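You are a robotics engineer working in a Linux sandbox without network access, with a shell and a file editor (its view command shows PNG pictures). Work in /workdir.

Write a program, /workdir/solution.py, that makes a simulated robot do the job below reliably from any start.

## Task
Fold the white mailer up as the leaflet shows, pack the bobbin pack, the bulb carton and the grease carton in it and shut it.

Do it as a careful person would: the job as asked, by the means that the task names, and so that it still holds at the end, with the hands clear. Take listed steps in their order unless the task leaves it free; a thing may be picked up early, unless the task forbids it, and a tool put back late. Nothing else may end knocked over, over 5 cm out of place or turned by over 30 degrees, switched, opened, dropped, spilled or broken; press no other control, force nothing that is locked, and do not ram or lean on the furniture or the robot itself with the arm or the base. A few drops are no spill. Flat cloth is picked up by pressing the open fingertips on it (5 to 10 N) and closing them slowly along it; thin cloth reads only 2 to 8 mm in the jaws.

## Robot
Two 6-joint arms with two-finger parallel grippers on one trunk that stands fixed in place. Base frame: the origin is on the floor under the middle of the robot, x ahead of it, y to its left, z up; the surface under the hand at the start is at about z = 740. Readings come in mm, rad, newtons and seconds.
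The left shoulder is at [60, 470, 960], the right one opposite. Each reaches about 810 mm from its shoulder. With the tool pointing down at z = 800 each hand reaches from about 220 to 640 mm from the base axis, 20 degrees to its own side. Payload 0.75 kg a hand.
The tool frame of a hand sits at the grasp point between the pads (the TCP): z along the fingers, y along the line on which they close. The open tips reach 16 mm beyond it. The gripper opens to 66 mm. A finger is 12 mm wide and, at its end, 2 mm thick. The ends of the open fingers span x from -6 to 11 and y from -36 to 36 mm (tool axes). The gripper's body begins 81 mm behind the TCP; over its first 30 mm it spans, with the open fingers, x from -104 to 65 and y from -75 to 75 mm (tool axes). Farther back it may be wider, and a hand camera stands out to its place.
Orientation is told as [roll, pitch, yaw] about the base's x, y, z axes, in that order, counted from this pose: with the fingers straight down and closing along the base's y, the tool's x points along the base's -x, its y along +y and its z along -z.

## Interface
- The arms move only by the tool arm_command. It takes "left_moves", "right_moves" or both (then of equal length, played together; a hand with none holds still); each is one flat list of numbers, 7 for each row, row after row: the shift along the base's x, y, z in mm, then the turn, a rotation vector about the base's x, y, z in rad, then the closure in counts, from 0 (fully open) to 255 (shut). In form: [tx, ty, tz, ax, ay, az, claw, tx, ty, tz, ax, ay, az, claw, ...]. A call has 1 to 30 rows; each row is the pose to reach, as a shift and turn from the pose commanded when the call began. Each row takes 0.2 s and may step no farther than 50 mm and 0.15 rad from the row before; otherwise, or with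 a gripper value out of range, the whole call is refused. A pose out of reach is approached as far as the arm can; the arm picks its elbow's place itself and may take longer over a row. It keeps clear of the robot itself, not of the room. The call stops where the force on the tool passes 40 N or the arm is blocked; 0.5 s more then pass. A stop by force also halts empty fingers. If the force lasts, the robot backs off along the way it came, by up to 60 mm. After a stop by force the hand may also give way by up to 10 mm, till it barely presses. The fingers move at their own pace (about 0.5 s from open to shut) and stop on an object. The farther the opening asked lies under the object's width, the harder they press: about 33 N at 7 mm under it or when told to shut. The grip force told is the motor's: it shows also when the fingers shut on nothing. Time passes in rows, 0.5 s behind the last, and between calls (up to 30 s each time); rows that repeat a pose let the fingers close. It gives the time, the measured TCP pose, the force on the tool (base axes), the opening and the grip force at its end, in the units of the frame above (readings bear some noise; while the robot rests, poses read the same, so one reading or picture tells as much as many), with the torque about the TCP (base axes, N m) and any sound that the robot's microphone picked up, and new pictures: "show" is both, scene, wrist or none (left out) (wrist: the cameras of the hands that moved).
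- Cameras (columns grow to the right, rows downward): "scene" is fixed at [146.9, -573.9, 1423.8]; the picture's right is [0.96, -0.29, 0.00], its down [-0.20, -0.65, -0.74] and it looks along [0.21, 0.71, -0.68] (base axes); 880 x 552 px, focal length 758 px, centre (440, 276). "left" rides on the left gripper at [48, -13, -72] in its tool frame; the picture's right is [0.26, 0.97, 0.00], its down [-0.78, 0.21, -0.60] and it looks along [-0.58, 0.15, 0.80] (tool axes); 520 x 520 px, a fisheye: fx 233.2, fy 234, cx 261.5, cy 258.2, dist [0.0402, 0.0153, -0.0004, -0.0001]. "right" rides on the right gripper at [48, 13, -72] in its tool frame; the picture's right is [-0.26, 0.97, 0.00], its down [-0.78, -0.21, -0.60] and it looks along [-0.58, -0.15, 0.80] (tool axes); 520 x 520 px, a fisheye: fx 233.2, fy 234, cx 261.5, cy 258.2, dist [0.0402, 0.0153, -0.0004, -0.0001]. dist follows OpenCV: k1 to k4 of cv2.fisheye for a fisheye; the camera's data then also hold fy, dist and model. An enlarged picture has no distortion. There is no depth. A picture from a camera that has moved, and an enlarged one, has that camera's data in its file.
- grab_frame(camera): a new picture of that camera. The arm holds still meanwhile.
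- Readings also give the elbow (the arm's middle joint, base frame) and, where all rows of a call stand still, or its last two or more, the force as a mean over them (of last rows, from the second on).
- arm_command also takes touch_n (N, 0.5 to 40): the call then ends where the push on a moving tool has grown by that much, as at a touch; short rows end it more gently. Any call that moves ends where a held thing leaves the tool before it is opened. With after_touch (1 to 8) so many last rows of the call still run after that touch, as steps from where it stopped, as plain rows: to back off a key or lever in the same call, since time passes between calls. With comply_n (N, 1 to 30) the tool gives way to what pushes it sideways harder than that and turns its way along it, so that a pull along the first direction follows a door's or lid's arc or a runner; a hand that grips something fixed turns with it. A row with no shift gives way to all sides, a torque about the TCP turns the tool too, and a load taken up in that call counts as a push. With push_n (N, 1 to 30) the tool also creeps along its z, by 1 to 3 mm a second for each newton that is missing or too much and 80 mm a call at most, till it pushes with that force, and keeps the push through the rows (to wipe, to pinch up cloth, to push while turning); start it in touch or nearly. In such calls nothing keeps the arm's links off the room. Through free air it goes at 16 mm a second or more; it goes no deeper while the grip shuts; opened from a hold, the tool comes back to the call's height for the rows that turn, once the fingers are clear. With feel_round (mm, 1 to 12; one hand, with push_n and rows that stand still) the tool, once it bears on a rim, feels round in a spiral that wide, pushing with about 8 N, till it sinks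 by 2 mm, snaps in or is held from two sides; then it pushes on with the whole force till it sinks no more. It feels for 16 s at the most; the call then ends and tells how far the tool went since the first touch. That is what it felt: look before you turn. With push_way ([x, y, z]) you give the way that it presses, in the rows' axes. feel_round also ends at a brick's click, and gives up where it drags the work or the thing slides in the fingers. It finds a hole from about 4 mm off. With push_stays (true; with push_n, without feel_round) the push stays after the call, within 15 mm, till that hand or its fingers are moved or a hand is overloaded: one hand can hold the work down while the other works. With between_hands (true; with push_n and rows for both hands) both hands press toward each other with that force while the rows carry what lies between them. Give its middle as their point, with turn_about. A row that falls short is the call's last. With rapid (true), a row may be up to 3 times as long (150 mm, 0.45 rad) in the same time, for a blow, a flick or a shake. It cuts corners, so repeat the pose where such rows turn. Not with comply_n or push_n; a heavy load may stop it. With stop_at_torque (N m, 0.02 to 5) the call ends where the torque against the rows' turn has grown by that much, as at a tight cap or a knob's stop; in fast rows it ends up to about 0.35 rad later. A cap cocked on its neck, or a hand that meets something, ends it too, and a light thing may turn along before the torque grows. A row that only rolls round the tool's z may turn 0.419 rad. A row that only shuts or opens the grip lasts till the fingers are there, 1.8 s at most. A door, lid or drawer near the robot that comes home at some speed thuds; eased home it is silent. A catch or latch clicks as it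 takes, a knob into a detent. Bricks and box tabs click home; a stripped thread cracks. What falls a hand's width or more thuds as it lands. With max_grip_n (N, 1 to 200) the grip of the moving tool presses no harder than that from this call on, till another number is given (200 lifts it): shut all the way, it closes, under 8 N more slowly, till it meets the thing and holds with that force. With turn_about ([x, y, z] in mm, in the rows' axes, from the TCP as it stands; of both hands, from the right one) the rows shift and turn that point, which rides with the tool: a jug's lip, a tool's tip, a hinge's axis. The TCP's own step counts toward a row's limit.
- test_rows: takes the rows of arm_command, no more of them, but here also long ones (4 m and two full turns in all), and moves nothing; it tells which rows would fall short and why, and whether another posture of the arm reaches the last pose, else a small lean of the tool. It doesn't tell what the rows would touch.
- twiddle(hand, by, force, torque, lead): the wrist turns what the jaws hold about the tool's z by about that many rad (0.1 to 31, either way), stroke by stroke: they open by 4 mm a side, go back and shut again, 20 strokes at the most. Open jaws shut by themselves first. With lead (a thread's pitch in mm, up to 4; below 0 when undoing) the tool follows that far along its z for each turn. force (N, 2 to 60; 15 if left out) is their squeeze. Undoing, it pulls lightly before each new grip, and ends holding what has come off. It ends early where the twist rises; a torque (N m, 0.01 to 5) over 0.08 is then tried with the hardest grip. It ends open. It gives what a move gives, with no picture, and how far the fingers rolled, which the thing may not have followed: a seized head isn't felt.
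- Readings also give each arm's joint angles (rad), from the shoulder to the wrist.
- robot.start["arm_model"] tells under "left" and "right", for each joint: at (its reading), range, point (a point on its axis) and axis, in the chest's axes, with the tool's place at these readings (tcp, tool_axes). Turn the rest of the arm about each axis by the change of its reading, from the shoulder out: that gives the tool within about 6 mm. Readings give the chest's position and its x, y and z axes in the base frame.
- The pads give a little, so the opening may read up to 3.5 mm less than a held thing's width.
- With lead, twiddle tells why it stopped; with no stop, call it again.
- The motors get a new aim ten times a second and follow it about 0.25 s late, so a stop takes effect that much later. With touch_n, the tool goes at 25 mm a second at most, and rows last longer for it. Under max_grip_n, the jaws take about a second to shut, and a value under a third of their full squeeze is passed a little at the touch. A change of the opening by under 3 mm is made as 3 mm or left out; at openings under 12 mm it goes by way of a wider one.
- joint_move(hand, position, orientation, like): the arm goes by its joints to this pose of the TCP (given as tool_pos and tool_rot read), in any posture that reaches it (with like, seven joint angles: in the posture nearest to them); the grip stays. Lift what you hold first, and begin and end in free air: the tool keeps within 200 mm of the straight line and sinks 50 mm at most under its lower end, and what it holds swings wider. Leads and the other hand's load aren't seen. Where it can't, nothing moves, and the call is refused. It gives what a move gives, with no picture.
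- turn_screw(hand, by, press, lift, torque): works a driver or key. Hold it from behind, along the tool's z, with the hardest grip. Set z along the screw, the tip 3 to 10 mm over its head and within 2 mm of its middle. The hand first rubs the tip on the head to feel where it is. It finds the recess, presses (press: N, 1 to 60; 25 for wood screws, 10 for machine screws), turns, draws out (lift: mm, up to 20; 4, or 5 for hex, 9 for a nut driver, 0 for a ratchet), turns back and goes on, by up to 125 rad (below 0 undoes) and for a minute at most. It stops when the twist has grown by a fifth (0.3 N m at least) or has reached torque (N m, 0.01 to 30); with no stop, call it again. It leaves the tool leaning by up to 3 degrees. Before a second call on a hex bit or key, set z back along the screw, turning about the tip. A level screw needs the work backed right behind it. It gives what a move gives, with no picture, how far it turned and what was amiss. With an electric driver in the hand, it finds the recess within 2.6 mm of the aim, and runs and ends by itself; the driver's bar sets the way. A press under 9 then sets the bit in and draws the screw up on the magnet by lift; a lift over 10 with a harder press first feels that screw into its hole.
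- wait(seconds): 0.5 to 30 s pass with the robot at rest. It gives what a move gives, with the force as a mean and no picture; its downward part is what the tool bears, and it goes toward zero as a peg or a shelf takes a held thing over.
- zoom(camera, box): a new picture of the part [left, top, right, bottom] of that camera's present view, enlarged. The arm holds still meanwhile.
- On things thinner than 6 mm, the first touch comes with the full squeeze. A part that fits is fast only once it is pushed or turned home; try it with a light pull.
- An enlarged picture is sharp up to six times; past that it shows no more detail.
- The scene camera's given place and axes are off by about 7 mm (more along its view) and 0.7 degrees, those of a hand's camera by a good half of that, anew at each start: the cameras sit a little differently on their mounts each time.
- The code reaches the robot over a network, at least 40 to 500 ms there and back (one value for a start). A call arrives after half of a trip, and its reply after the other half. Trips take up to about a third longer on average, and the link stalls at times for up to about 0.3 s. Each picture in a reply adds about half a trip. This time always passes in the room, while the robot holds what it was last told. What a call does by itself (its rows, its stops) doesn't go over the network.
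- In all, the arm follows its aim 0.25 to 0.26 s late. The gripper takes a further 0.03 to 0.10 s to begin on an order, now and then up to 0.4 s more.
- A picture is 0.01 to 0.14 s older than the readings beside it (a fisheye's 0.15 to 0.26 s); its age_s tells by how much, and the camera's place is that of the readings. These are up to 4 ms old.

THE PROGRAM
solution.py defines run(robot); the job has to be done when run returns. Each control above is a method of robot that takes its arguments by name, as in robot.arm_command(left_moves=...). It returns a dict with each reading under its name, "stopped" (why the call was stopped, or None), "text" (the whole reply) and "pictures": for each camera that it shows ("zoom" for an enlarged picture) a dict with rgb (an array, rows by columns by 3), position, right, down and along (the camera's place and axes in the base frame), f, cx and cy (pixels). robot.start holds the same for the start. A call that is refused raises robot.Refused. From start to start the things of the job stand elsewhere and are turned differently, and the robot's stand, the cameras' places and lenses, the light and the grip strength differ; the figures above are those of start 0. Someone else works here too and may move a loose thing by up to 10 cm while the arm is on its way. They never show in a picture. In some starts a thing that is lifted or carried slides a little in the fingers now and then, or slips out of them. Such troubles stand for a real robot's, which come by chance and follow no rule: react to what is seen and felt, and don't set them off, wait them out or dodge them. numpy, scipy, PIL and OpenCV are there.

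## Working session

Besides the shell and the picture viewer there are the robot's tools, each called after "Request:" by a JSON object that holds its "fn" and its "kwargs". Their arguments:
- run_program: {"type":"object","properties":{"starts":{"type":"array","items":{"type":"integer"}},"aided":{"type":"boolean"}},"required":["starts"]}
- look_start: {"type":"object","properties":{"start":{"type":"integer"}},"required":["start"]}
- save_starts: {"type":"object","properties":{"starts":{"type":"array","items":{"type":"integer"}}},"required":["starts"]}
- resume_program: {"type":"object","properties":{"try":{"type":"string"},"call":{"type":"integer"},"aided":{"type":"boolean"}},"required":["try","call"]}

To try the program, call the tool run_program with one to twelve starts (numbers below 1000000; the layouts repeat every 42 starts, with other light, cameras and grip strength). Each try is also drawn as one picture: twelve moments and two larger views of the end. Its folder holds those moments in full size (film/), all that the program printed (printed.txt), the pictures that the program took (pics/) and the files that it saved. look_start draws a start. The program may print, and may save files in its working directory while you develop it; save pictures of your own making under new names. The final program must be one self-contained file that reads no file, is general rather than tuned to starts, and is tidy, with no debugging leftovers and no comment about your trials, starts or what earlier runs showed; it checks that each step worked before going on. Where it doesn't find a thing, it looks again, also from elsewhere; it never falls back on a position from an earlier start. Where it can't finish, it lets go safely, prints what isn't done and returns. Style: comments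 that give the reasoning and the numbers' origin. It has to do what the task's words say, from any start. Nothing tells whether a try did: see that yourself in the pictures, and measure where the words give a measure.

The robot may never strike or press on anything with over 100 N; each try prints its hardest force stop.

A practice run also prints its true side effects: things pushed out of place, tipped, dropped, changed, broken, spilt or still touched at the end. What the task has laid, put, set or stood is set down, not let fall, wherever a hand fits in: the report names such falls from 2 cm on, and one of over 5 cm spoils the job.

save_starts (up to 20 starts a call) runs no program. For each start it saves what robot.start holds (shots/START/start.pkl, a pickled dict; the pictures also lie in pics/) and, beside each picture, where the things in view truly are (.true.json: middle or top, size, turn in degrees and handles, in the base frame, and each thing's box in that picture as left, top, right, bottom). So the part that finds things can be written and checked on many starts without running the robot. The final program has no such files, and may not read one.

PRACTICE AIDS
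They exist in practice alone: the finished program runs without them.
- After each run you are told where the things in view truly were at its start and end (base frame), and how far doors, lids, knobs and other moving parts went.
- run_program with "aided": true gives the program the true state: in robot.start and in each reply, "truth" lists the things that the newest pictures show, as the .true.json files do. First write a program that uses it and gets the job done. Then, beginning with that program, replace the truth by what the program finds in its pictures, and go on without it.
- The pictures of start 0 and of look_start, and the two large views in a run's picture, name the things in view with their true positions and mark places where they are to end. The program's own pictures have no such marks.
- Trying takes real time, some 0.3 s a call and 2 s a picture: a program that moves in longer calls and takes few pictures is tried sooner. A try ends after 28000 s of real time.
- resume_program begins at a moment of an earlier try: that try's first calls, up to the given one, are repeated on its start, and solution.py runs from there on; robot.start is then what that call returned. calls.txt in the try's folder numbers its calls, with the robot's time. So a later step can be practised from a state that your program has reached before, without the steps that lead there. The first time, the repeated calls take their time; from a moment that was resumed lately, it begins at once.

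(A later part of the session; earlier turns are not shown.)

```bash
cd /workdir && cat src/p6_hands.py
```

```text
# ---------------------------------------------------------------- handling the mailer and the cartons

def posed(row, side=RIGHT):
    """A goal from (x, y, z, azimuth, lean, camera, gap), which are given for the mailer's right side."""
    x, y, z, azimuth, lean, camera, gap = row
    if side == LEFT:
        x, azimuth, camera = -x, 180 - azimuth, 180 - camera
    return vec(x, y, z), leaning(azimuth, lean, camera), gap


def backed(goal, distance):
    """The goal drawn back along its fingers."""
    return goal[0] - distance * goal[1][:, 2], goal[1], goal[2]


def raised(goal, height):
    return goal[0] + height * Z, goal[1], goal[2]


def across(rot, toward):
    """The fingers' closing line, signed to point toward a side."""
    return rot[:, 1] * np.sign(rot[:, 1] @ toward)


def spoke(angle):
    """The way a wall on the back crease points when it is folded so far."""
    return vec(0, cos(angle), sin(angle))


HANDLE = (32, -57, 39, -2, 35, 180, 30)        # the pinch on the front wall
PACKING_LEAN = 17
GRIP = 20
GRASPS = [(lean, end, camera) for end in (1, -1) for lean, camera in ((PACKING_LEAN, 1), (PACKING_LEAN, -1), (32, -1), (45, -1))]
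HANDY_SPOT = vec(400, -130)
SITE_TOLERANCE = vec(7, 10, 5)


class Hands(Cell):
    """Ways to watch, hold and move the mailer and the cartons."""

    pinch = None         # the side whose hand has the front wall, with its place and axes in the mailer's frame
    load = None          # the hand that has a carton, the carton's name and the grasp

    def see(self, *hands, loose=(), search=0):
        """Bring the model up to date; `loose` tells by how many degrees creases may be off, `search` the same of the site."""
        views, before = [self.rig.look(hand) for hand in hands], self.box
        fit = locate(views, before, search, search / 2) if search else follow(views, before, loose)
        if not convincing(fit):
            raise Unfinished("the mailer does not look as it should")
        self.box = fit.mailer
        if self.pinch:
            side, tip, rot = self.pinch
            self.pinch = side, self.box.local(before.world(tip)), self.box.rot.T @ before.rot @ rot
        if np.abs((self.box.site - before.site) * (1, 1, 2)).max() > 25 and not search:
            raise Unfinished("the mailer has moved")

    def review(self, loose):
        """Seek the mailer and the cartons afresh from high up."""
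        for across in LOOKOUTS:
            views = self.lookout(across, leans=(12,))
            fit = follow(views, locate(views, self.box, 132, 42, loose=loose).mailer, loose)
            if convincing(fit):
                self.box = fit.mailer
                return self.find_cartons(list(self.cartons), views)
        raise Unfinished("the mailer is not in sight")

    def get_clear(self):
        """Set down what is held, take the load off and draw both hands back along their fingers."""
        if self.load:
            hand, name, grasp = self.load
            with suppress(Unfinished):
                self.put(*(self.grasp_goal(self.cartons[name], grasp, 0, up) for up in (40, 0.5)))
        if self.pinch:
            with suppress(Unfinished):
                self.let_go()
        self.load = self.pinch = None
        for hand, arm in self.arms.items():
            here = Goal(*arm.pose(), arm.gap)
            gap = min(66, arm.width + 20) if arm.width > arm.gap + 1.2 else arm.gap
            if here.tip[2] < TABLE + 230:
                room = self.gauge(hand)
                ways = [here._replace(tip=here.tip + way, gap=gap) for way in (-60 * here.rot[:, 2], -30 * here.rot[:, 2], 40 * Z)]
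                out = max(ways, key=lambda goal: min(0, self.ease(hand, [goal], room)))
                with suppress(Unfinished):
                    self.rig.move(**{hand: [here] + [here._replace(gap=gap)] * 2 + [out]}, pace=10, max_grip_n=200)

    def insist(self, step, *args, loose=(), tries=4):
        """Do a step. Where it goes wrong, get clear, see how things stand (`loose` names the creases in doubt), and redo it."""
        for attempt in range(tries):
            try:
                if attempt:
                    self.get_clear()
                if attempt and self.sittings:
                    self.review(dict.fromkeys(loose, 15))
                return step(*args)
            except Unfinished as trouble:
                if attempt == tries - 1:
                    raise
                print(f"Trying again: {trouble}.")

    def require(self, name, angle):
        if self.box.folds[name] < angle:
            raise Unfinished(f"the {title(name)} stands at {self.box.folds[name]:.0f} degrees only")

    def expect(self, folds):
        self.box = self.box.bent(folds)

    def hold(self, hand, spot, rot, force, favour=None):
        """Press the card down with both open fingertips; the torque tells how the two share the load."""
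        spot, arm = vec(*spot, CARD - 1), self.arms[hand]
        self.fly(hand, (spot + 12 * Z, rot, 66))
        self.go(hand, (spot, rot, 66), (spot, rot, 66, -force * Z), pace=4, touching=True, max_grip_n=200)
        axis = unit(np.cross(rot[:, 1], Z))
        sense = 0 if favour is None else np.sign(np.cross(favour, Z) @ axis)
        tilt, step, last = 0, 0.8, 0
        for _ in range(8):
            torque = vec(*self.rig.reply[hand + "_torque"]) @ self.box.rot @ axis
            share = torque / max(arm.force[2], 5) / 0.033
            step /= 2 if share * last < 0 else 1
            if abs(share) < 0.45 or (step < 0.5 and share * sense > 0) or step < 0.15:
                break
            last, tilt = share, tilt + step * np.sign(share)
            self.go(hand, (spot, about(axis, tilt) @ rot, 66, -force * Z), touching=True)
        return about(axis, tilt) @ rot

    def unhold(self, hand, height=30):
        tip, rot = self.arms[hand].pose()
        self.rig.move(**{hand: [Goal(tip + up * Z, rot, self.arms[hand].gap) for up in (8, height)]}, pace=8)

    def route(self, site):
        """Sites on the way to a site, each drawn back as far as it takes to miss the leaflet."""
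        sites = np.linspace(self.box.site, site, 3 + int(np.abs((site - self.box.site) / (25, 25, 8)).max()))
        wanted = min(12, self.table.before_leaflet(self.low_outline(self.box)).min())
        for between in sites[1:-1]:
            while self.table.before_leaflet(self.low_outline(self.box.at(between))).min() < wanted:
                between[0] -= 3
        return sites

    @staticmethod
    def low_outline(mailer):
        points = mailer.outline()
        return points[points[:, 2] < TABLE + 30]

    def drag(self, hand, holds, site, force=20):
        """Slide the mailer under two fingertips, which grip card (0.65) better than card grips the table (0.4).

        `holds` are (spot, axes) to choose from. They lie on narrow panels: a wide one cannot be turned on the spot.
        """
        arm, room = self.arms[hand], self.gauge(hand, ["mailer"])

        def slip(hold):
            """By how much the fingers' way is too short for the turn."""
            stroke = np.linalg.norm(self.box.at(aim).world((*hold[0], 0)) - self.box.world((*hold[0], 0)))
            return max(0, 1.5 * abs(aim[2] - self.box.site[2]) - stroke)

        def worth(hold):
            return min(12, self.ease_along(hand, (vec(*hold[0], 20), hold[1], 66), aim, room)) - 0.2 * slip(hold)

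        for _ in range(5):
            miss = np.abs(self.box.site - site) / SITE_TOLERANCE
            if miss.max() < 1:
                return
            aim = vec(*site[:2], self.box.site[2]) if miss[2] < 1 and miss.max() < 3 else site
            spot, rot = max(holds, key=worth)
            self.fly(hand, (vec(*spot, 55), rot, 66))
            self.see(hand)
            sites = self.route(aim)
            sites[:, 1] += min(25, 2 * slip((spot, rot))) * sin(np.linspace(0, 180, len(sites)))
            rot = self.hold(hand, spot, rot, force)
            goal = (self.at(hand) * (1, 1, 0) + (CARD - 1) * Z, rot, 66, -force * Z)
            path = [self.box.at(between).goal(*goal) for between in sites]
            pulls = [0.4 * force * (b.tip - a.tip) / max(np.linalg.norm(b.tip - a.tip), 5) for a, b in zip(path, path[1:])]
            path = [step._replace(push=step.push + pull) for step, pull in zip(path, pulls[:1] + pulls)]
            self.rig.move(**{hand: path}, pace=8, touching=True)
            last = path[-1]
            for _ in range(4):
                miss = (path[-1].tip - arm.pose()[0]) * (1, 1, 0)
                if np.linalg.norm(miss) < 3:
                    break
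                last = last._replace(tip=last.tip + 0.8 * miss)
                self.rig.move(**{hand: last}, pace=8, touching=True)
            self.box = self.box.at(aim)
            self.go(hand, (self.at(hand) * (1, 1, 0) + (CARD - 1) * Z, *goal[1:]), touching=True)
            self.unhold(hand, 50)
            self.see(hand, search=48)
        if (np.abs(self.box.site - site) / SITE_TOLERANCE).max() > 2:
            raise Unfinished("the mailer does not slide to where the hands can work on it")

    def ease_along(self, hand, goal, site, room):
        """The room for a hand that rides on the mailer to a site; none if its wrist would have to unwind."""
        goals = [self.box.at(between).goal(*goal) for between in self.route(site)]
        least = self.ease(hand, goals, room)
        if least > -np.inf and np.abs(np.diff([self.arms[hand].angles(*g[:2]) for g in goals], axis=0)).max() > 1:
            return -np.inf
        return least

    def grab(self, side):
        """Pinch the front wall."""
        hand, opened = hand_of(side), posed(HANDLE, side)
        self.fly(hand, backed(opened, 45))
        self.see(hand)
        self.go(hand, backed(opened, 45), opened, pace=10, max_grip_n=200)
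        self.settle(hand, opened)
        self.pinch = side, *opened[:2]
        self.bear(*[self.handle()] * 3)

    def handle(self, gap=0, push=0, roll=0, up=0):
        """A goal for the pinching hand; `roll` tips the mailer about the bottom edge on that hand's side."""
        side, tip, rot = self.pinch
        edge, tipped = vec(side * 83, 0, 0), about(Y, side * roll)
        return edge + tipped @ (tip - edge) + up * Z, tipped @ rot, gap, -push * Z

    def bear(self, *goals, pace=8):
        """Move the pinching hand, and make sure that it still has the wall."""
        hand = hand_of(self.pinch[0])
        self.go(hand, *goals, pace=pace, touching=True)
        if not 1 < self.arms[hand].width < 6:
            raise Unfinished("the front wall is not between the fingers")

    def carry(self, site, up=4):
        """Move the pinched mailer to a site, just off the table."""
        self.bear(self.handle(up=up))
        self.box = self.box.at(site)
        self.bear(self.handle(up=up), self.handle(), pace=10)

    def let_go(self):
        hand, shut, opened = hand_of(self.pinch[0]), self.handle(), self.handle(30)
        self.pinch = None
        self.go(hand, shut, pace=8, touching=True)
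        self.go(hand, opened, opened, backed(opened, 45), pace=12)

    # A grasp is (lean, end, camera): the hand leans along the carton toward one end, its camera up (1) or down (-1).

    @staticmethod
    def grasp_goal(carton, grasp, gap=0, up=0):
        lean, end, camera = grasp
        way = carton.yaw + 90 * end
        height = carton.floor + max(7, carton.size[2] / 2 - 1) + up
        return Goal(vec(carton.x, carton.y, height), leaning(way, lean, way + 90 + 90 * camera), gap)

    def grasp_ease(self, hand, carton, grasp, room):
        return self.ease(hand, [self.grasp_goal(carton, grasp, carton.size[0] + 14, up) for up in (0, 25, 70)], room)

    def sight(self, hand, name):
        """Check a carton's place from close by. False if it has moved; its new place is then known."""
        carton = self.cartons[name]
        found = fit_carton([self.rig.look(hand)], name, carton.floor)
        if not found or found[1] < 0.45:
            self.find_cartons([name])
            return False
        twist = (found[0].yaw - carton.yaw + 90) % 180 - 90
        self.cartons[name] = found[0]._replace(yaw=carton.yaw + twist)
        return (np.hypot(found[0].x - carton.x, found[0].y - carton.y) < 15 and abs(twist) < 15
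                and all(found[0].size == carton.size))

    def pick(self, hand, name, grasp):
        """Take a carton up. False if it has moved or did not come along."""
        self.travel(hand, self.grasp_goal(self.cartons[name], grasp, 66, 60))
        if not self.sight(hand, name):
            return False
        carton = self.cartons[name]
        room = self.gauge(hand, [name])
        gap = max((min(66, carton.size[0] + extra) for extra in (26, 20, 14, 10)),
                  key=lambda gap: min(4, self.ease(hand, [self.grasp_goal(carton, grasp, gap)], room)))
        above, down = (self.grasp_goal(carton, grasp, gap, up) for up in (carton.size[2] / 2 + 10, 0))
        self.rig.move(**{hand: above}, max_grip_n=GRIP)
        self.rig.settle(within=1.5, **{hand: above})
        self.rig.move(**{hand: down}, pace=8)
        self.rig.move(**{hand: [down._replace(gap=0)] * 5})
        if self.holds(hand, carton):
            self.rig.move(**{hand: self.grasp_goal(carton, grasp, 0, 12)}, pace=6)
        if self.holds(hand, carton):
            self.load = hand, name, grasp
            return True
        self.rig.move(**{hand: [self.here(hand)._replace(gap=gap)] * 2 + [self.grasp_goal(carton, grasp, gap, 60)]})
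        return False

    def holds(self, hand, carton):
        return abs(self.arms[hand].width - carton.size[0] + 1) < 4

    def put(self, approach, goal):
        """Bring the held carton over the goal and set it down there. False if it was lost on the way."""
        hand, name, grasp = self.load
        carton, arm = self.cartons[name], self.arms[hand]
        held = self.grasp_goal(carton, grasp)
        self.travel(hand, approach, without=[name], load=(carton.cloud() - held.tip) @ held.rot, pace=18)
        way = unit(approach.tip - goal.tip)
        near = goal._replace(tip=goal.tip + 18 * way)
        if self.holds(hand, carton):
            self.rig.move(**{hand: near}, pace=10)
        if self.holds(hand, carton):
            self.rig.settle(within=1.5, **{hand: near})
            self.rig.move(**{hand: goal}, pace=6)
        arrived, self.load = self.holds(hand, carton), None
        gap = carton.size[0] + 6
        self.rig.move(**{hand: [self.here(hand)._replace(gap=gap)] * 3 + [approach._replace(gap=gap)]}, pace=12)
        return arrived

    def places(self, name, free, yaws):
        """Places (x, y, yaw) for a carton that `free` allows, and the room that they leave round it."""
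        places = np.array([(x, y, yaw) for x in range(220, 700, 12) for y in range(-340, 340, 12) for yaw in yaws], float)
        rim = np.array([(x, y, 0) for x in (-0.5, 0.5) for y in (-0.5, 0, 0.5)]) * self.cartons[name].size
        rims = np.einsum("nij,kj->nki", Rotation.from_euler("z", places[:, 2:], degrees=True).as_matrix(), rim)
        rims += (places * (1, 1, 0) + TABLE * Z)[:, None]
        others = cKDTree(np.vstack([vec(0, 0, 0), *(c.cloud() for n, c in self.cartons.items() if n != name)]))
        spare = np.minimum.reduce([self.table.margin(rims) - 8, free(rims), others.query(rims)[0] - 24]).min(1)
        return places[spare > 0], spare[spare > 0]

    def plan_shift(self, name, free, handy, mailer):
        """A call that lifts a carton to a place that `free` allows, if possible to a `handy` one; or None."""
        carton, (places, spare) = self.cartons[name], self.places(name, free, range(0, 360, 15))
        lengthwise = np.column_stack([-sin(places[:, 2]), cos(places[:, 2]), 0 * spare])

        def span(hand, lean, end):
            wrist = places * (1, 1, 0) + (TABLE + 10 + HAND_LENGTH * cos(lean)) * Z + end * HAND_LENGTH * sin(lean) * lengthwise
            return np.linalg.norm(wrist - self.arms[hand].points[1], axis=1)

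        later = np.minimum(span("right", PACKING_LEAN, 1), span("right", PACKING_LEAN, -1))
        options = []
        for hand in HANDS:
            room = self.gauge(hand, [name, "partner"], mailer=mailer)
            for grasp in GRASPS:
                ease = self.grasp_ease(hand, carton, grasp, room)
                if ease > -5:
                    worth = 2 * np.minimum(spare, 15) - 0.3 * (later - 560).clip(0, 100) - 0.02 * later
                    worth += 6 * min(ease, 3) - 0.1 * grasp[0] + 4 * (hand == "right")
                    within = np.flatnonzero(span(hand, *grasp[:2]) < REACH)
                    options += [(worth[k], hand, grasp, room, carton._replace(x=places[k, 0], y=places[k, 1], yaw=places[k, 2]))
                                for k in within[np.argsort(-worth[within])[:120:2]]]
        plan = None
        for _, hand, grasp, room, there in sorted(options, key=lambda option: -option[0]):
            if self.grasp_ease(hand, there, grasp, room) > 2:
                if handy(there):
                    return partial(self.shift, hand, grasp, there)
                plan = plan or partial(self.shift, hand, grasp, there)
        return plan

    def shift(self, hand, grasp, there):
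        self.give_way(hand)
        if self.pick(hand, there.name, grasp):
            if self.put(self.grasp_goal(there, grasp, 0, 40), self.grasp_goal(there, grasp, 0, 0.5)):
                self.cartons[there.name] = there
            else:
                self.find_cartons([there.name])

    def top_goal(self, hand, carton, lean, up=0, push=0):
        """Shut fingertips on a carton's top, with the hand leaning toward its shoulder."""
        tip = vec(carton.x, carton.y, carton.floor + carton.size[2] + up)
        way = np.degrees(np.arctan2(*(self.arms[hand].points[1] - tip)[1::-1]))
        return Goal(tip, leaning(way, lean, way), 0, -push * Z)

    def plan_haul(self, name, mailer):
        """A call that slides a carton, which no hand can lift to a good place, toward the right hand; or None."""
        carton = self.cartons[name]
        others = [other.cloud() for other in self.cartons.values() if other is not carton]
        things = cKDTree(np.vstack([self.low_outline(mailer), *others])[:, :2])
        places, _ = self.places(name, lambda rims: things.query(rims[..., :2])[0] - 16, [carton.yaw])
        start, rim = vec(carton.x, carton.y), carton.cloud()[:, :2]
        gain = np.linalg.norm(start - HANDY_SPOT) - np.linalg.norm(places[:, :2] - HANDY_SPOT, axis=1)
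        rooms = {hand: self.gauge(hand, [name, "partner"], mailer=mailer) for hand in HANDS[::-1]}
        ways = [(hand, lean) for lean in (25, 38, 50) for hand, room in rooms.items()
                if self.ease(hand, [self.top_goal(hand, carton, lean, up) for up in (0, 45)], room) > 0]
        for k in np.argsort(-gain)[:(gain > 30).sum():3] if ways else ():
            steps = np.linspace(start, places[k, :2], 9)[1:]
            if things.query((steps - start)[:, None] + rim)[0].min() < min(8, things.query(rim)[0].min()):
                continue
            for hand, lean in ways:
                goals = [self.top_goal(hand, carton._replace(x=x, y=y), lean) for x, y in steps[::-2]]
                if self.ease(hand, goals, rooms[hand]) > 2:
                    return partial(self.haul, hand, lean, carton._replace(x=places[k, 0], y=places[k, 1]))
        return None

    def haul(self, hand, lean, there):
        self.give_way(hand)
        self.travel(hand, self.top_goal(hand, self.cartons[there.name], lean, 45)._replace(gap=66))
        if not self.sight(hand, there.name):
            return
        carton = self.cartons[there.name]
        behind = 4 * unit((carton.x - there.x, carton.y - there.y, 0))      # so that the pull does not tip it over
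        for stop, heights in ((carton, ((25, 0), (6, 0), (0, 0), (0, 12))), (there, ((0, 12), (0, 0), (45, 0)))):
            goals = [self.top_goal(hand, stop, lean, *height) for height in heights]
            self.rig.move(**{hand: [goal._replace(tip=goal.tip + behind) for goal in goals]}, pace=6, touching=True)
        self.rig.move(**{hand: self.here(hand)._replace(gap=66)})
        self.find_cartons([there.name], [self.rig.look(hand)])
```

```bash
cd /workdir && sed -n 255,315p src/p7_job.py
```

```text
            return pin + about(-X, angle) @ outer * 30.5, about(-X, angle) @ rot, gap, -push * Z

        self.go("left", *[rolled(0, 0, force)] * 4, touching=True, max_grip_n=8)
        self.go("left", *[rolled(angle, 0, force) for angle in np.linspace(4, 42, 11)], pace=3, touching=True)
        self.go("left", rolled(42, 0, 8), *[rolled(42, 66, 8)] * 3, rolled(42, 66, 0), touching=True, max_grip_n=200)
        tip, leant, _, _ = rolled(42, 66, 0)
        self.go("left", (tip + (0, -6, 8), leant, 66), (middle + (0, -12, 45), rot, 66), pace=12)
        self.expect({"front": 22})
        self.see(*HANDS, loose={"front": 15})

    def front_wall(self):
        self.slide(self.front_site)
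        self.fly("right", (vec(190, 0, 70), STEADY, 66))
        for _ in range(4):
            if self.box.folds["front"] < 12:
                self.nip_front_wall()
        self.require("front", 12)
        self.steady(28, favour=-Y)
        self.see(*HANDS)
        stroke = [posed(row) for row in FRONT_STROKE]
        first = np.searchsorted((40, 40, 62), self.box.folds["front"])        # the first pose outside the wall
        if first:
            self.fly("left", raised(stroke[first], 55))
        else:
            self.fly("left", raised(stroke[0], 27))
        self.go("left", stroke[first])
        self.go("left", *stroke[first + 1:], pace=6, touching=True)
        self.robot.wait(seconds=15)
        self.go("left", *[raised(goal, 3) for goal in stroke[:3:-1]], raised(stroke[2], 55), pace=10)
        self.expect({"front": 85, ("front ear", LEFT): -8, ("front ear", RIGHT): -8})
        self.see(*HANDS, loose={"front": 15})
        self.unhold("right", 20)
        self.require("front", 72)

    def lift_back_wall(self):
        if self.box.folds["back"] > 54:
            return
        self.withdraw("left")
        self.slide(self.back_site)
        self.steady(30, (122, 0))
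        start = back_push(BACK_LIFT, 33)
        self.fly("left", (start[0] + (-90, 18, 32), *start[1:3]))
        self.see(*HANDS)
        self.go("left", start)
        for a, b in ((40, 70), (75, 95), (100, 115), (120, 135)):
            self.go("left", *[back_push(BACK_LIFT, angle) for angle in np.linspace(a, b, 4)], pace=8, touching=True)
        self.robot.wait(seconds=10)
        end = back_push(BACK_LIFT, 55)
        self.go("left", *[back_push(BACK_LIFT, angle) for angle in np.linspace(120, 55, 6)], (end[0] + (-90, 18, 32), *end[1:3]), pace=15)
        self.expect({"back": 70})
        self.see(*HANDS, loose={"back": 15})
        self.unhold("right", 14)
        self.require("back", 54)

    def press_back_wall(self):
        self.slide(self.back_site)
        self.steady(30, (150, 0))
        start = back_push(BACK_LIFT, 55)
        self.fly("left", (start[0] + (-90, 18, 32), *start[1:3]))
        self.see(*HANDS)
        first = min(self.box.folds["back"] - 4, 85)
```

```bash
cd /workdir && cat src/p1_core.py
```

```text
from collections import namedtuple
from contextlib import suppress
from functools import partial
from itertools import chain

import cv2
import numpy as np
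from scipy.optimize import least_squares, minimize
from scipy.spatial import cKDTree
from scipy.spatial.transform import Rotation

HANDS = ("left", "right")
X, Y, Z = np.eye(3)


# ---------------------------------------------------------------- geometry

def vec(*values):
    return np.array(values, float)


def unit(v):
    return np.asarray(v, float) / np.linalg.norm(v)


def turn(v):
    """Rotation matrix of a rotation vector (Rodrigues)."""
    angle = np.sqrt(v[0] * v[0] + v[1] * v[1] + v[2] * v[2])
    if angle < 1e-12:
        return np.eye(3)
    k = np.array([[0, -v[2], v[1]], [v[2], 0, -v[0]], [-v[1], v[0], 0]]) / angle
    return np.eye(3) + np.sin(angle) * k + (1 - np.cos(angle)) * (k @ k)


def about(axis, degrees):
    return turn(unit(axis) * np.radians(degrees))


def cos(degrees):
    return np.cos(np.radians(degrees))


def sin(degrees):
    return np.sin(np.radians(degrees))


def compass(degrees):
    return vec(cos(degrees), sin(degrees), 0)


def rotvec(matrix):
    return Rotation.from_matrix(matrix).as_rotvec()


def tool_axes(reading):
    """Columns: the tool's x, y, z for a [roll, pitch, yaw] reading."""
    return Rotation.from_euler("xyz", reading).as_matrix() @ np.diag([-1.0, 1.0, -1.0])


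def camera_axes(picture):
    axes = np.column_stack([picture[k] for k in ("right", "down", "along")])
    return Rotation.from_matrix(axes).as_matrix()


def pointing(way, side):
    """Tool axes with the fingers along `way` and the camera toward `side`."""
    z = unit(way)
    x = unit(side - z * (z @ side))
    return np.column_stack([x, np.cross(z, x), z])


def leaning(azimuth, lean, camera):
    """Tool axes of a hand whose body leans toward one compass direction and has its camera toward another."""
    return pointing(-Z - np.tan(np.radians(lean)) * compass(azimuth), compass(camera))


# ---------------------------------------------------------------- arms

class Unfinished(Exception):
    """A step has not worked."""


JOINTS = [0, 1, 3, 4, 5, 6]      # the third of the seven readings is a dummy
TIP = vec(2.3, 0, 16)
WRIST = vec(0, 0, -199.75)
SLACK = vec(4.7, 2, 9, 3.2, 2.8, 6.3) * 1e-3
LOADED_SLACK = vec(0, 0.56, 0, 0, 0, 0)
SAG = vec(5.5, 2.75, 2.9, 11.5, 11.5, 14) * 1e-3
ROW_TURN = 0.11
REACH, CRAMP = 585, 185
HAND_LENGTH = 216
Goal = namedtuple("Goal", "tip rot gap push", defaults=[np.zeros(3)])

# The hand's shape, measured in pictures of one hand taken by the other: cross sections
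# (distance behind the fingertips, x from, x to, y from, y to) in tool axes.
FINGER = [(0, -5.2, 5.2, 0, 1.5), (54, -25, 14, 5, 25), (56, -26, 25, 5, 26), (76, -31, 25, 7, 26), (92, -21, 15, 7, 26)]
BLOCKS = [[(90, -40, 25, -78, 78), (120, -40, 25, -78, 78)],          # the fingers' rail
          [(110, -118, -30, -27, 27), (160, -118, -30, -27, 27)],     # the unused depth camera
          [(120, -32, 32, -34, 34), (240, -32, 32, -34, 34)],         # motors
          [(88, 25, 65, -25, 25), (112, 25, 65, -25, 25)]]            # the fisheye


def solid(front, back):
    """Points that fill the piece between two cross sections."""
    points = []
    for t in np.linspace(0, 1, 2 + int((back[0] - front[0]) / 12)):
        depth, x0, x1, y0, y1 = vec(*front) * (1 - t) + vec(*back) * t
        points += [(x, y, -depth) for x in np.linspace(x0, x1, 2 + int((x1 - x0) / 20))
                   for y in np.linspace(y0, y1, 2 + int((y1 - y0) / 20))]
    return np.array(points)


FINGER_PIECES = [solid(*pair) for pair in zip(FINGER, FINGER[1:])]
BLOCK_PIECES = [solid(*pair) for pair in BLOCKS]
BALL = 40 * np.vstack([np.eye(3), -np.eye(3)])


def hand_pieces(tip, rot, gap):
    """The hand as a list of convex clouds of points; the fisheye comes last."""
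    fingers = [(piece + Y * gap / 2) * (1, side, 1) for side in (1, -1) for piece in FINGER_PIECES]
    return [piece @ rot.T + tip for piece in fingers + BLOCK_PIECES]


class Arm:
    """One arm: its chain, its calibration and what it was last told."""

    def __init__(self, name, start):
        model = start["arm_model"][name]
        chest = vec(*start["chest position"])
        self.name = name
        self.rest = vec(*model["at"])[JOINTS]
        self.limits = np.array(model["range"])[JOINTS]
        self.points = np.array(model["point"])[JOINTS] + chest
        self.axes = np.array([unit(model["axis"][j]) for j in JOINTS])
        self.tcp = vec(*model["tcp"]) + chest
        self.frame = Rotation.from_matrix(np.array(model["tool_axes"]).T).as_matrix()
        self.offsets = np.zeros(6)       # true joint angles less the readings
        self.mount = np.zeros(6)         # the camera's shift and turn, in its own axes
        self.white = None                # how white card looks to the camera
        self.gap = start[name + "_grip_width"]
        self.push = np.zeros(3)
        self.q = self.rest.copy()
        self.read(start)
        self.lag = np.zeros(6)           # where in its slack each joint's command stands
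        self.order = self.q + self.sag(self.q)
        self.aim = self.q.copy()         # where the last path was to end
        picture = start["pictures"][name]
        _, _, tcp, rot = self.chain(self.q)
        self.lens = (rot.T @ (picture["position"] - tcp), rot.T @ camera_axes(picture))

    def chain(self, q):
        """Joint points, joint axes, TCP and tool axes at the angles q."""
        rot, shift = np.eye(3), np.zeros(3)
        points, axes = np.empty((6, 3)), np.empty((6, 3))
        for j in range(6):
            points[j], axes[j] = rot @ self.points[j] + shift, rot @ self.axes[j]
            rot = rot @ turn(self.axes[j] * (q[j] - self.rest[j]))
            shift = points[j] - rot @ self.points[j]
        return points, axes, rot @ self.tcp + shift, rot @ self.frame

    def solve(self, tcp, rot, q):
        """Joint angles near q for a TCP pose, or None."""
        for _ in range(40):
            points, axes, at, now = self.chain(q)
            miss = np.r_[(tcp - at) / 200, rotvec(rot @ now.T)]
            if np.abs(miss).max() < 2e-5:
                return q
            jac = np.vstack([np.cross(axes, at - points).T / 200, axes.T])
            step = np.linalg.solve(jac.T @ jac + 1e-6 * np.eye(6), jac.T @ miss)
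            q = q + step * min(1, 0.3 / np.abs(step).max())
        return None

    def load(self, q):
        points, axes, tcp, rot = self.chain(q)
        masses = [(1, 0.79, points[1] + 0.75 * (points[2] - points[1])),
                  (2, 0.32, (points[2] + points[3]) / 2), (3, 0.41, (points[3] + points[4]) / 2),
                  (5, 0.70, tcp + rot @ vec(-20, 0, -100))]
        return vec(*[sum(np.cross(at - points[j], vec(0, 0, -9.81e-3 * kg)) @ axes[j]
                         for last, kg, at in masses if last >= j) for j in range(6)])

    def sag(self, q, push=None):
        """How far each joint's command must lie ahead to bear the arm and to push."""
        torque = -self.load(q)
        if push is not None:
            points, axes, tcp, rot = self.chain(q)
            torque += np.cross(axes, tcp + rot @ TIP - points) @ push / 1000
        return SAG * torque

    def read(self, reply):
        """Joint angles from the TCP reading, which is finer than their own."""
        coarse = vec(*reply[self.name + "_joint angles"])[JOINTS]
        points, axes, tcp, rot = self.chain(coarse)
        miss = vec(*reply[self.name + "_tool_pos"]) - tcp
        jac = np.cross(axes, tcp - points).T
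        self.q = coarse + jac.T @ np.linalg.solve(jac @ jac.T + 100 * np.eye(3), miss)
        self.width = reply[self.name + "_grip_width"]
        self.force = vec(*reply[self.name + "_wrist_force"])

    def pose(self, q=None):
        """True place of the fingertips and true tool axes."""
        _, _, tcp, rot = self.chain((self.q if q is None else q) + self.offsets)
        return tcp + rot @ TIP, rot

    def links(self, q):
        """Points along the middle of the upper arm and of the forearm, which are about 80 mm thick."""
        joints = self.chain(q + self.offsets)[0]
        return np.vstack([np.linspace(a, b, 10) for a, b in (joints[1:3], joints[2:5:2])])

    def reach(self, target, lever, q):
        """Turn the first three joints of q till the point `lever` of the tool is on the target."""
        q = q.copy()
        for _ in range(40):
            points, axes, tcp, rot = self.chain(q + self.offsets)
            at = tcp + rot @ lever
            if np.abs(target - at).max() < 0.01:
                return q
            step = np.linalg.lstsq(np.cross(axes[:3], at - points[:3]).T, target - at, rcond=None)[0]
            q[:3] += step * min(1, 0.3 / np.abs(step).max())
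        raise Unfinished(f"the {self.name} arm cannot reach {np.round(target)}")

    def angles(self, tip, rot):
        """Joint readings that put the fingertips there, with the elbow up and the wrist unwound."""
        q = self.reach(tip + rot @ (WRIST - TIP), WRIST, self.rest)
        q[3:] = -self.offsets[3:]
        _, axes, _, straight = self.chain(q + self.offsets)
        sense = np.sign(axes[3] @ straight[:, 2])
        q[3:] += Rotation.from_matrix(straight.T @ rot).as_euler("ZYZ") * vec(sense, 1, sense)
        q = self.reach(tip, TIP, q)
        if (q < self.limits[:, 0]).any() or (q > self.limits[:, 1]).any():
            raise Unfinished(f"the {self.name} arm's joints do not allow the pose at {np.round(tip)}")
        return q

    def camera(self, q, offsets=None, mount=None):
        """True place and axes of the hand's camera."""
        offsets = self.offsets if offsets is None else offsets
        mount = self.mount if mount is None else mount
        _, _, tcp, rot = self.chain(q + offsets)
        return tcp + rot @ (self.lens[0] + self.lens[1] @ mount[:3]), rot @ self.lens[1] @ turn(mount[3:])

    def leg(self, old_q, old, q, new, count, straight):
        """Steps of (angles, gap, push) from one goal to the next.

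        The wrist's joints turn evenly, which never winds one up; with `straight` the others keep the tips on a line.
        """
        steps = []
        for t in np.arange(1, count + 1) / count:
            between = old_q + t * (q - old_q)
            if straight:
                between = self.reach(old.tip + t * (new.tip - old.tip), TIP, between)
            steps.append((between, old.gap + t * (new.gap - old.gap), old.push + t * (new.push - old.push)))
        return steps

    def cut(self, old_q, old, q, new, pace):
        """How many rows a leg needs, and whether it can go straight without stretching or cramping the arm."""
        try:
            angles = [step[0] for step in self.leg(old_q, old, q, new, 8, True)]
            straight = min(map(self.latitude, angles)) > min(10, self.latitude(old_q) - 5, self.latitude(q) - 5)
        except Unfinished:
            straight = False
        if not straight:
            angles = np.linspace(old_q, q, 9)[1:]
        angles = np.array([old_q, *angles])
        stride = np.linalg.norm(np.diff([self.pose(between)[0] for between in angles], axis=0), axis=1).max()
        swing = np.abs(np.diff(angles, axis=0)).sum(1).max()
        return max(1, 8 * stride / pace, 8 * swing / ROW_TURN, np.linalg.norm(new.push - old.push) / 5), straight

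    def span(self, q):
        """The wrist's distance from the shoulder."""
        points, _, tcp, rot = self.chain(q)
        return np.linalg.norm(tcp + rot @ WRIST - points[1])

    def latitude(self, q):
        """How far the wrist is from the end of its reach, and from the shoulder's axis, near which the arm whips round."""
        points, _, tcp, rot = self.chain(q)
        return min(REACH + 10 - self.span(q), np.linalg.norm((tcp + rot @ WRIST - points[0])[:2]) - CRAMP)

    def rows(self, steps):
        """Rows of one call that lead the joints through (angles, gap, push) steps."""
        _, _, tcp0, rot0 = self.chain(self.order)
        rows = []
        for q, gap, push in steps:
            ahead = self.sag(q, push)
            strain, slack = ahead - self.sag(q), SLACK + LOADED_SLACK * np.abs(ahead)
            self.lag = np.clip(self.lag + 8 * (q - self.aim), -slack, slack)
            self.lag = np.where(np.abs(strain) > slack, slack * np.sign(strain), self.lag)
            self.aim, self.gap, self.push = q, gap, push
            self.order = q + ahead + self.lag
            _, _, tcp, rot = self.chain(self.order)
            claw = np.clip(255 * (1 - gap / 66), 0, 255)
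            rows += [*(tcp - tcp0), *rotvec(rot @ rot0.T), round(claw)]
        return [float(v) for v in rows]

    def take_stock(self, before):
        """After a free move: the command is whatever explains the readings."""
        sag = self.sag(self.q)
        slack = SLACK + LOADED_SLACK * np.abs(sag)
        driven = (np.abs(self.q - before) > 3e-3) & (np.abs(self.lag) >= 0.9 * slack)
        self.lag = np.where(driven, self.lag, np.clip(self.order - sag - self.q, -slack, slack))
        self.aim, self.push = self.q.copy(), np.zeros(3)
        self.order = self.q + sag + self.lag


class Rig:
    """Both arms, moved along paths of (fingertip place, tool axes, gap)."""

    def __init__(self, robot):
        self.robot = robot
        self.arms = {name: Arm(name, robot.start) for name in HANDS}
        self.reply, self.clicks = robot.start, 0

    def note(self, reply):
        self.reply = reply
        self.clicks += str(reply.get("heard")).count("click")
        for arm in self.arms.values():
            arm.read(reply)

    def plan(self, paths, pace, touching):
        """Cut the paths into rows of at most `pace` mm; the hands keep in step."""
        plans = {name: [] for name in paths}
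        last = {name: (arm.aim, Goal(*arm.pose(arm.aim), arm.gap, arm.push)) for name, arm in self.arms.items()}
        for k in range(max(map(len, paths.values()))):
            goals = {name: path[min(k, len(path) - 1)] for name, path in paths.items()}
            ends = {name: (self.arms[name].angles(goal.tip, goal.rot), goal) for name, goal in goals.items()}
            if touching and any(np.abs(ends[name][0] - last[name][0]).max() > 1.8 for name in paths):
                raise Unfinished("the wrist would have to unwind in the middle of the work")
            cuts = {name: self.arms[name].cut(*last[name], *ends[name], pace) for name in paths}
            count = int(np.ceil(max(rows for rows, _ in cuts.values()) - 0.01))
            for name, steps in plans.items():
                steps += self.arms[name].leg(*last[name], *ends[name], count, cuts[name][1])
            last = ends
        return plans

    def move(self, pace=28, touching=False, **options):
        """Follow left= and right= paths. Unless `touching`, the hands end in free air. False if a grip is lost."""
        paths = {name: options.pop(name) for name in HANDS if name in options}
        paths = {name: path if isinstance(path, list) else [path] for name, path in paths.items()}
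        plans = self.plan(paths, pace, touching)
        for first in range(0, len(next(iter(plans.values()))), 30):
            before = {name: dict(vars(self.arms[name])) for name in plans}
            rows = {name + "_moves": self.arms[name].rows(steps[first:first + 30]) for name, steps in plans.items()}
            try:
                self.note(self.robot.arm_command(**rows, **options))
            except self.robot.Refused as refusal:
                for name in plans:
                    vars(self.arms[name]).update(before[name])
                raise Unfinished(f"a move was refused ({refusal})") from refusal
            stopped = self.reply["stopped"] or "out of reach" * ("out of reach" in self.reply["text"])
            if stopped or not touching:
                for name in plans:
                    self.arms[name].take_stock(before[name]["q"])
            if "held thing left" in stopped:
                return False
            if stopped:
                raise Unfinished(f"a move was cut short ({stopped[:70]})")
        return True

    def settle(self, within=0.8, tries=4, **goals):
        """Nudge the hands onto their goals."""
        for _ in range(tries):
            off = {name: goal for name, goal in goals.items()
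                   if np.linalg.norm(self.arms[name].pose()[0] - goal[0]) > within}
            if not off:
                break
            self.move(**off)

    def look(self, name):
        """A picture by one hand's camera, with both arms blanked out."""
        self.seen = self.robot.grab_frame(camera=name)
        return View(self.seen["pictures"][name], self.arms[name], self.arms.values())
```

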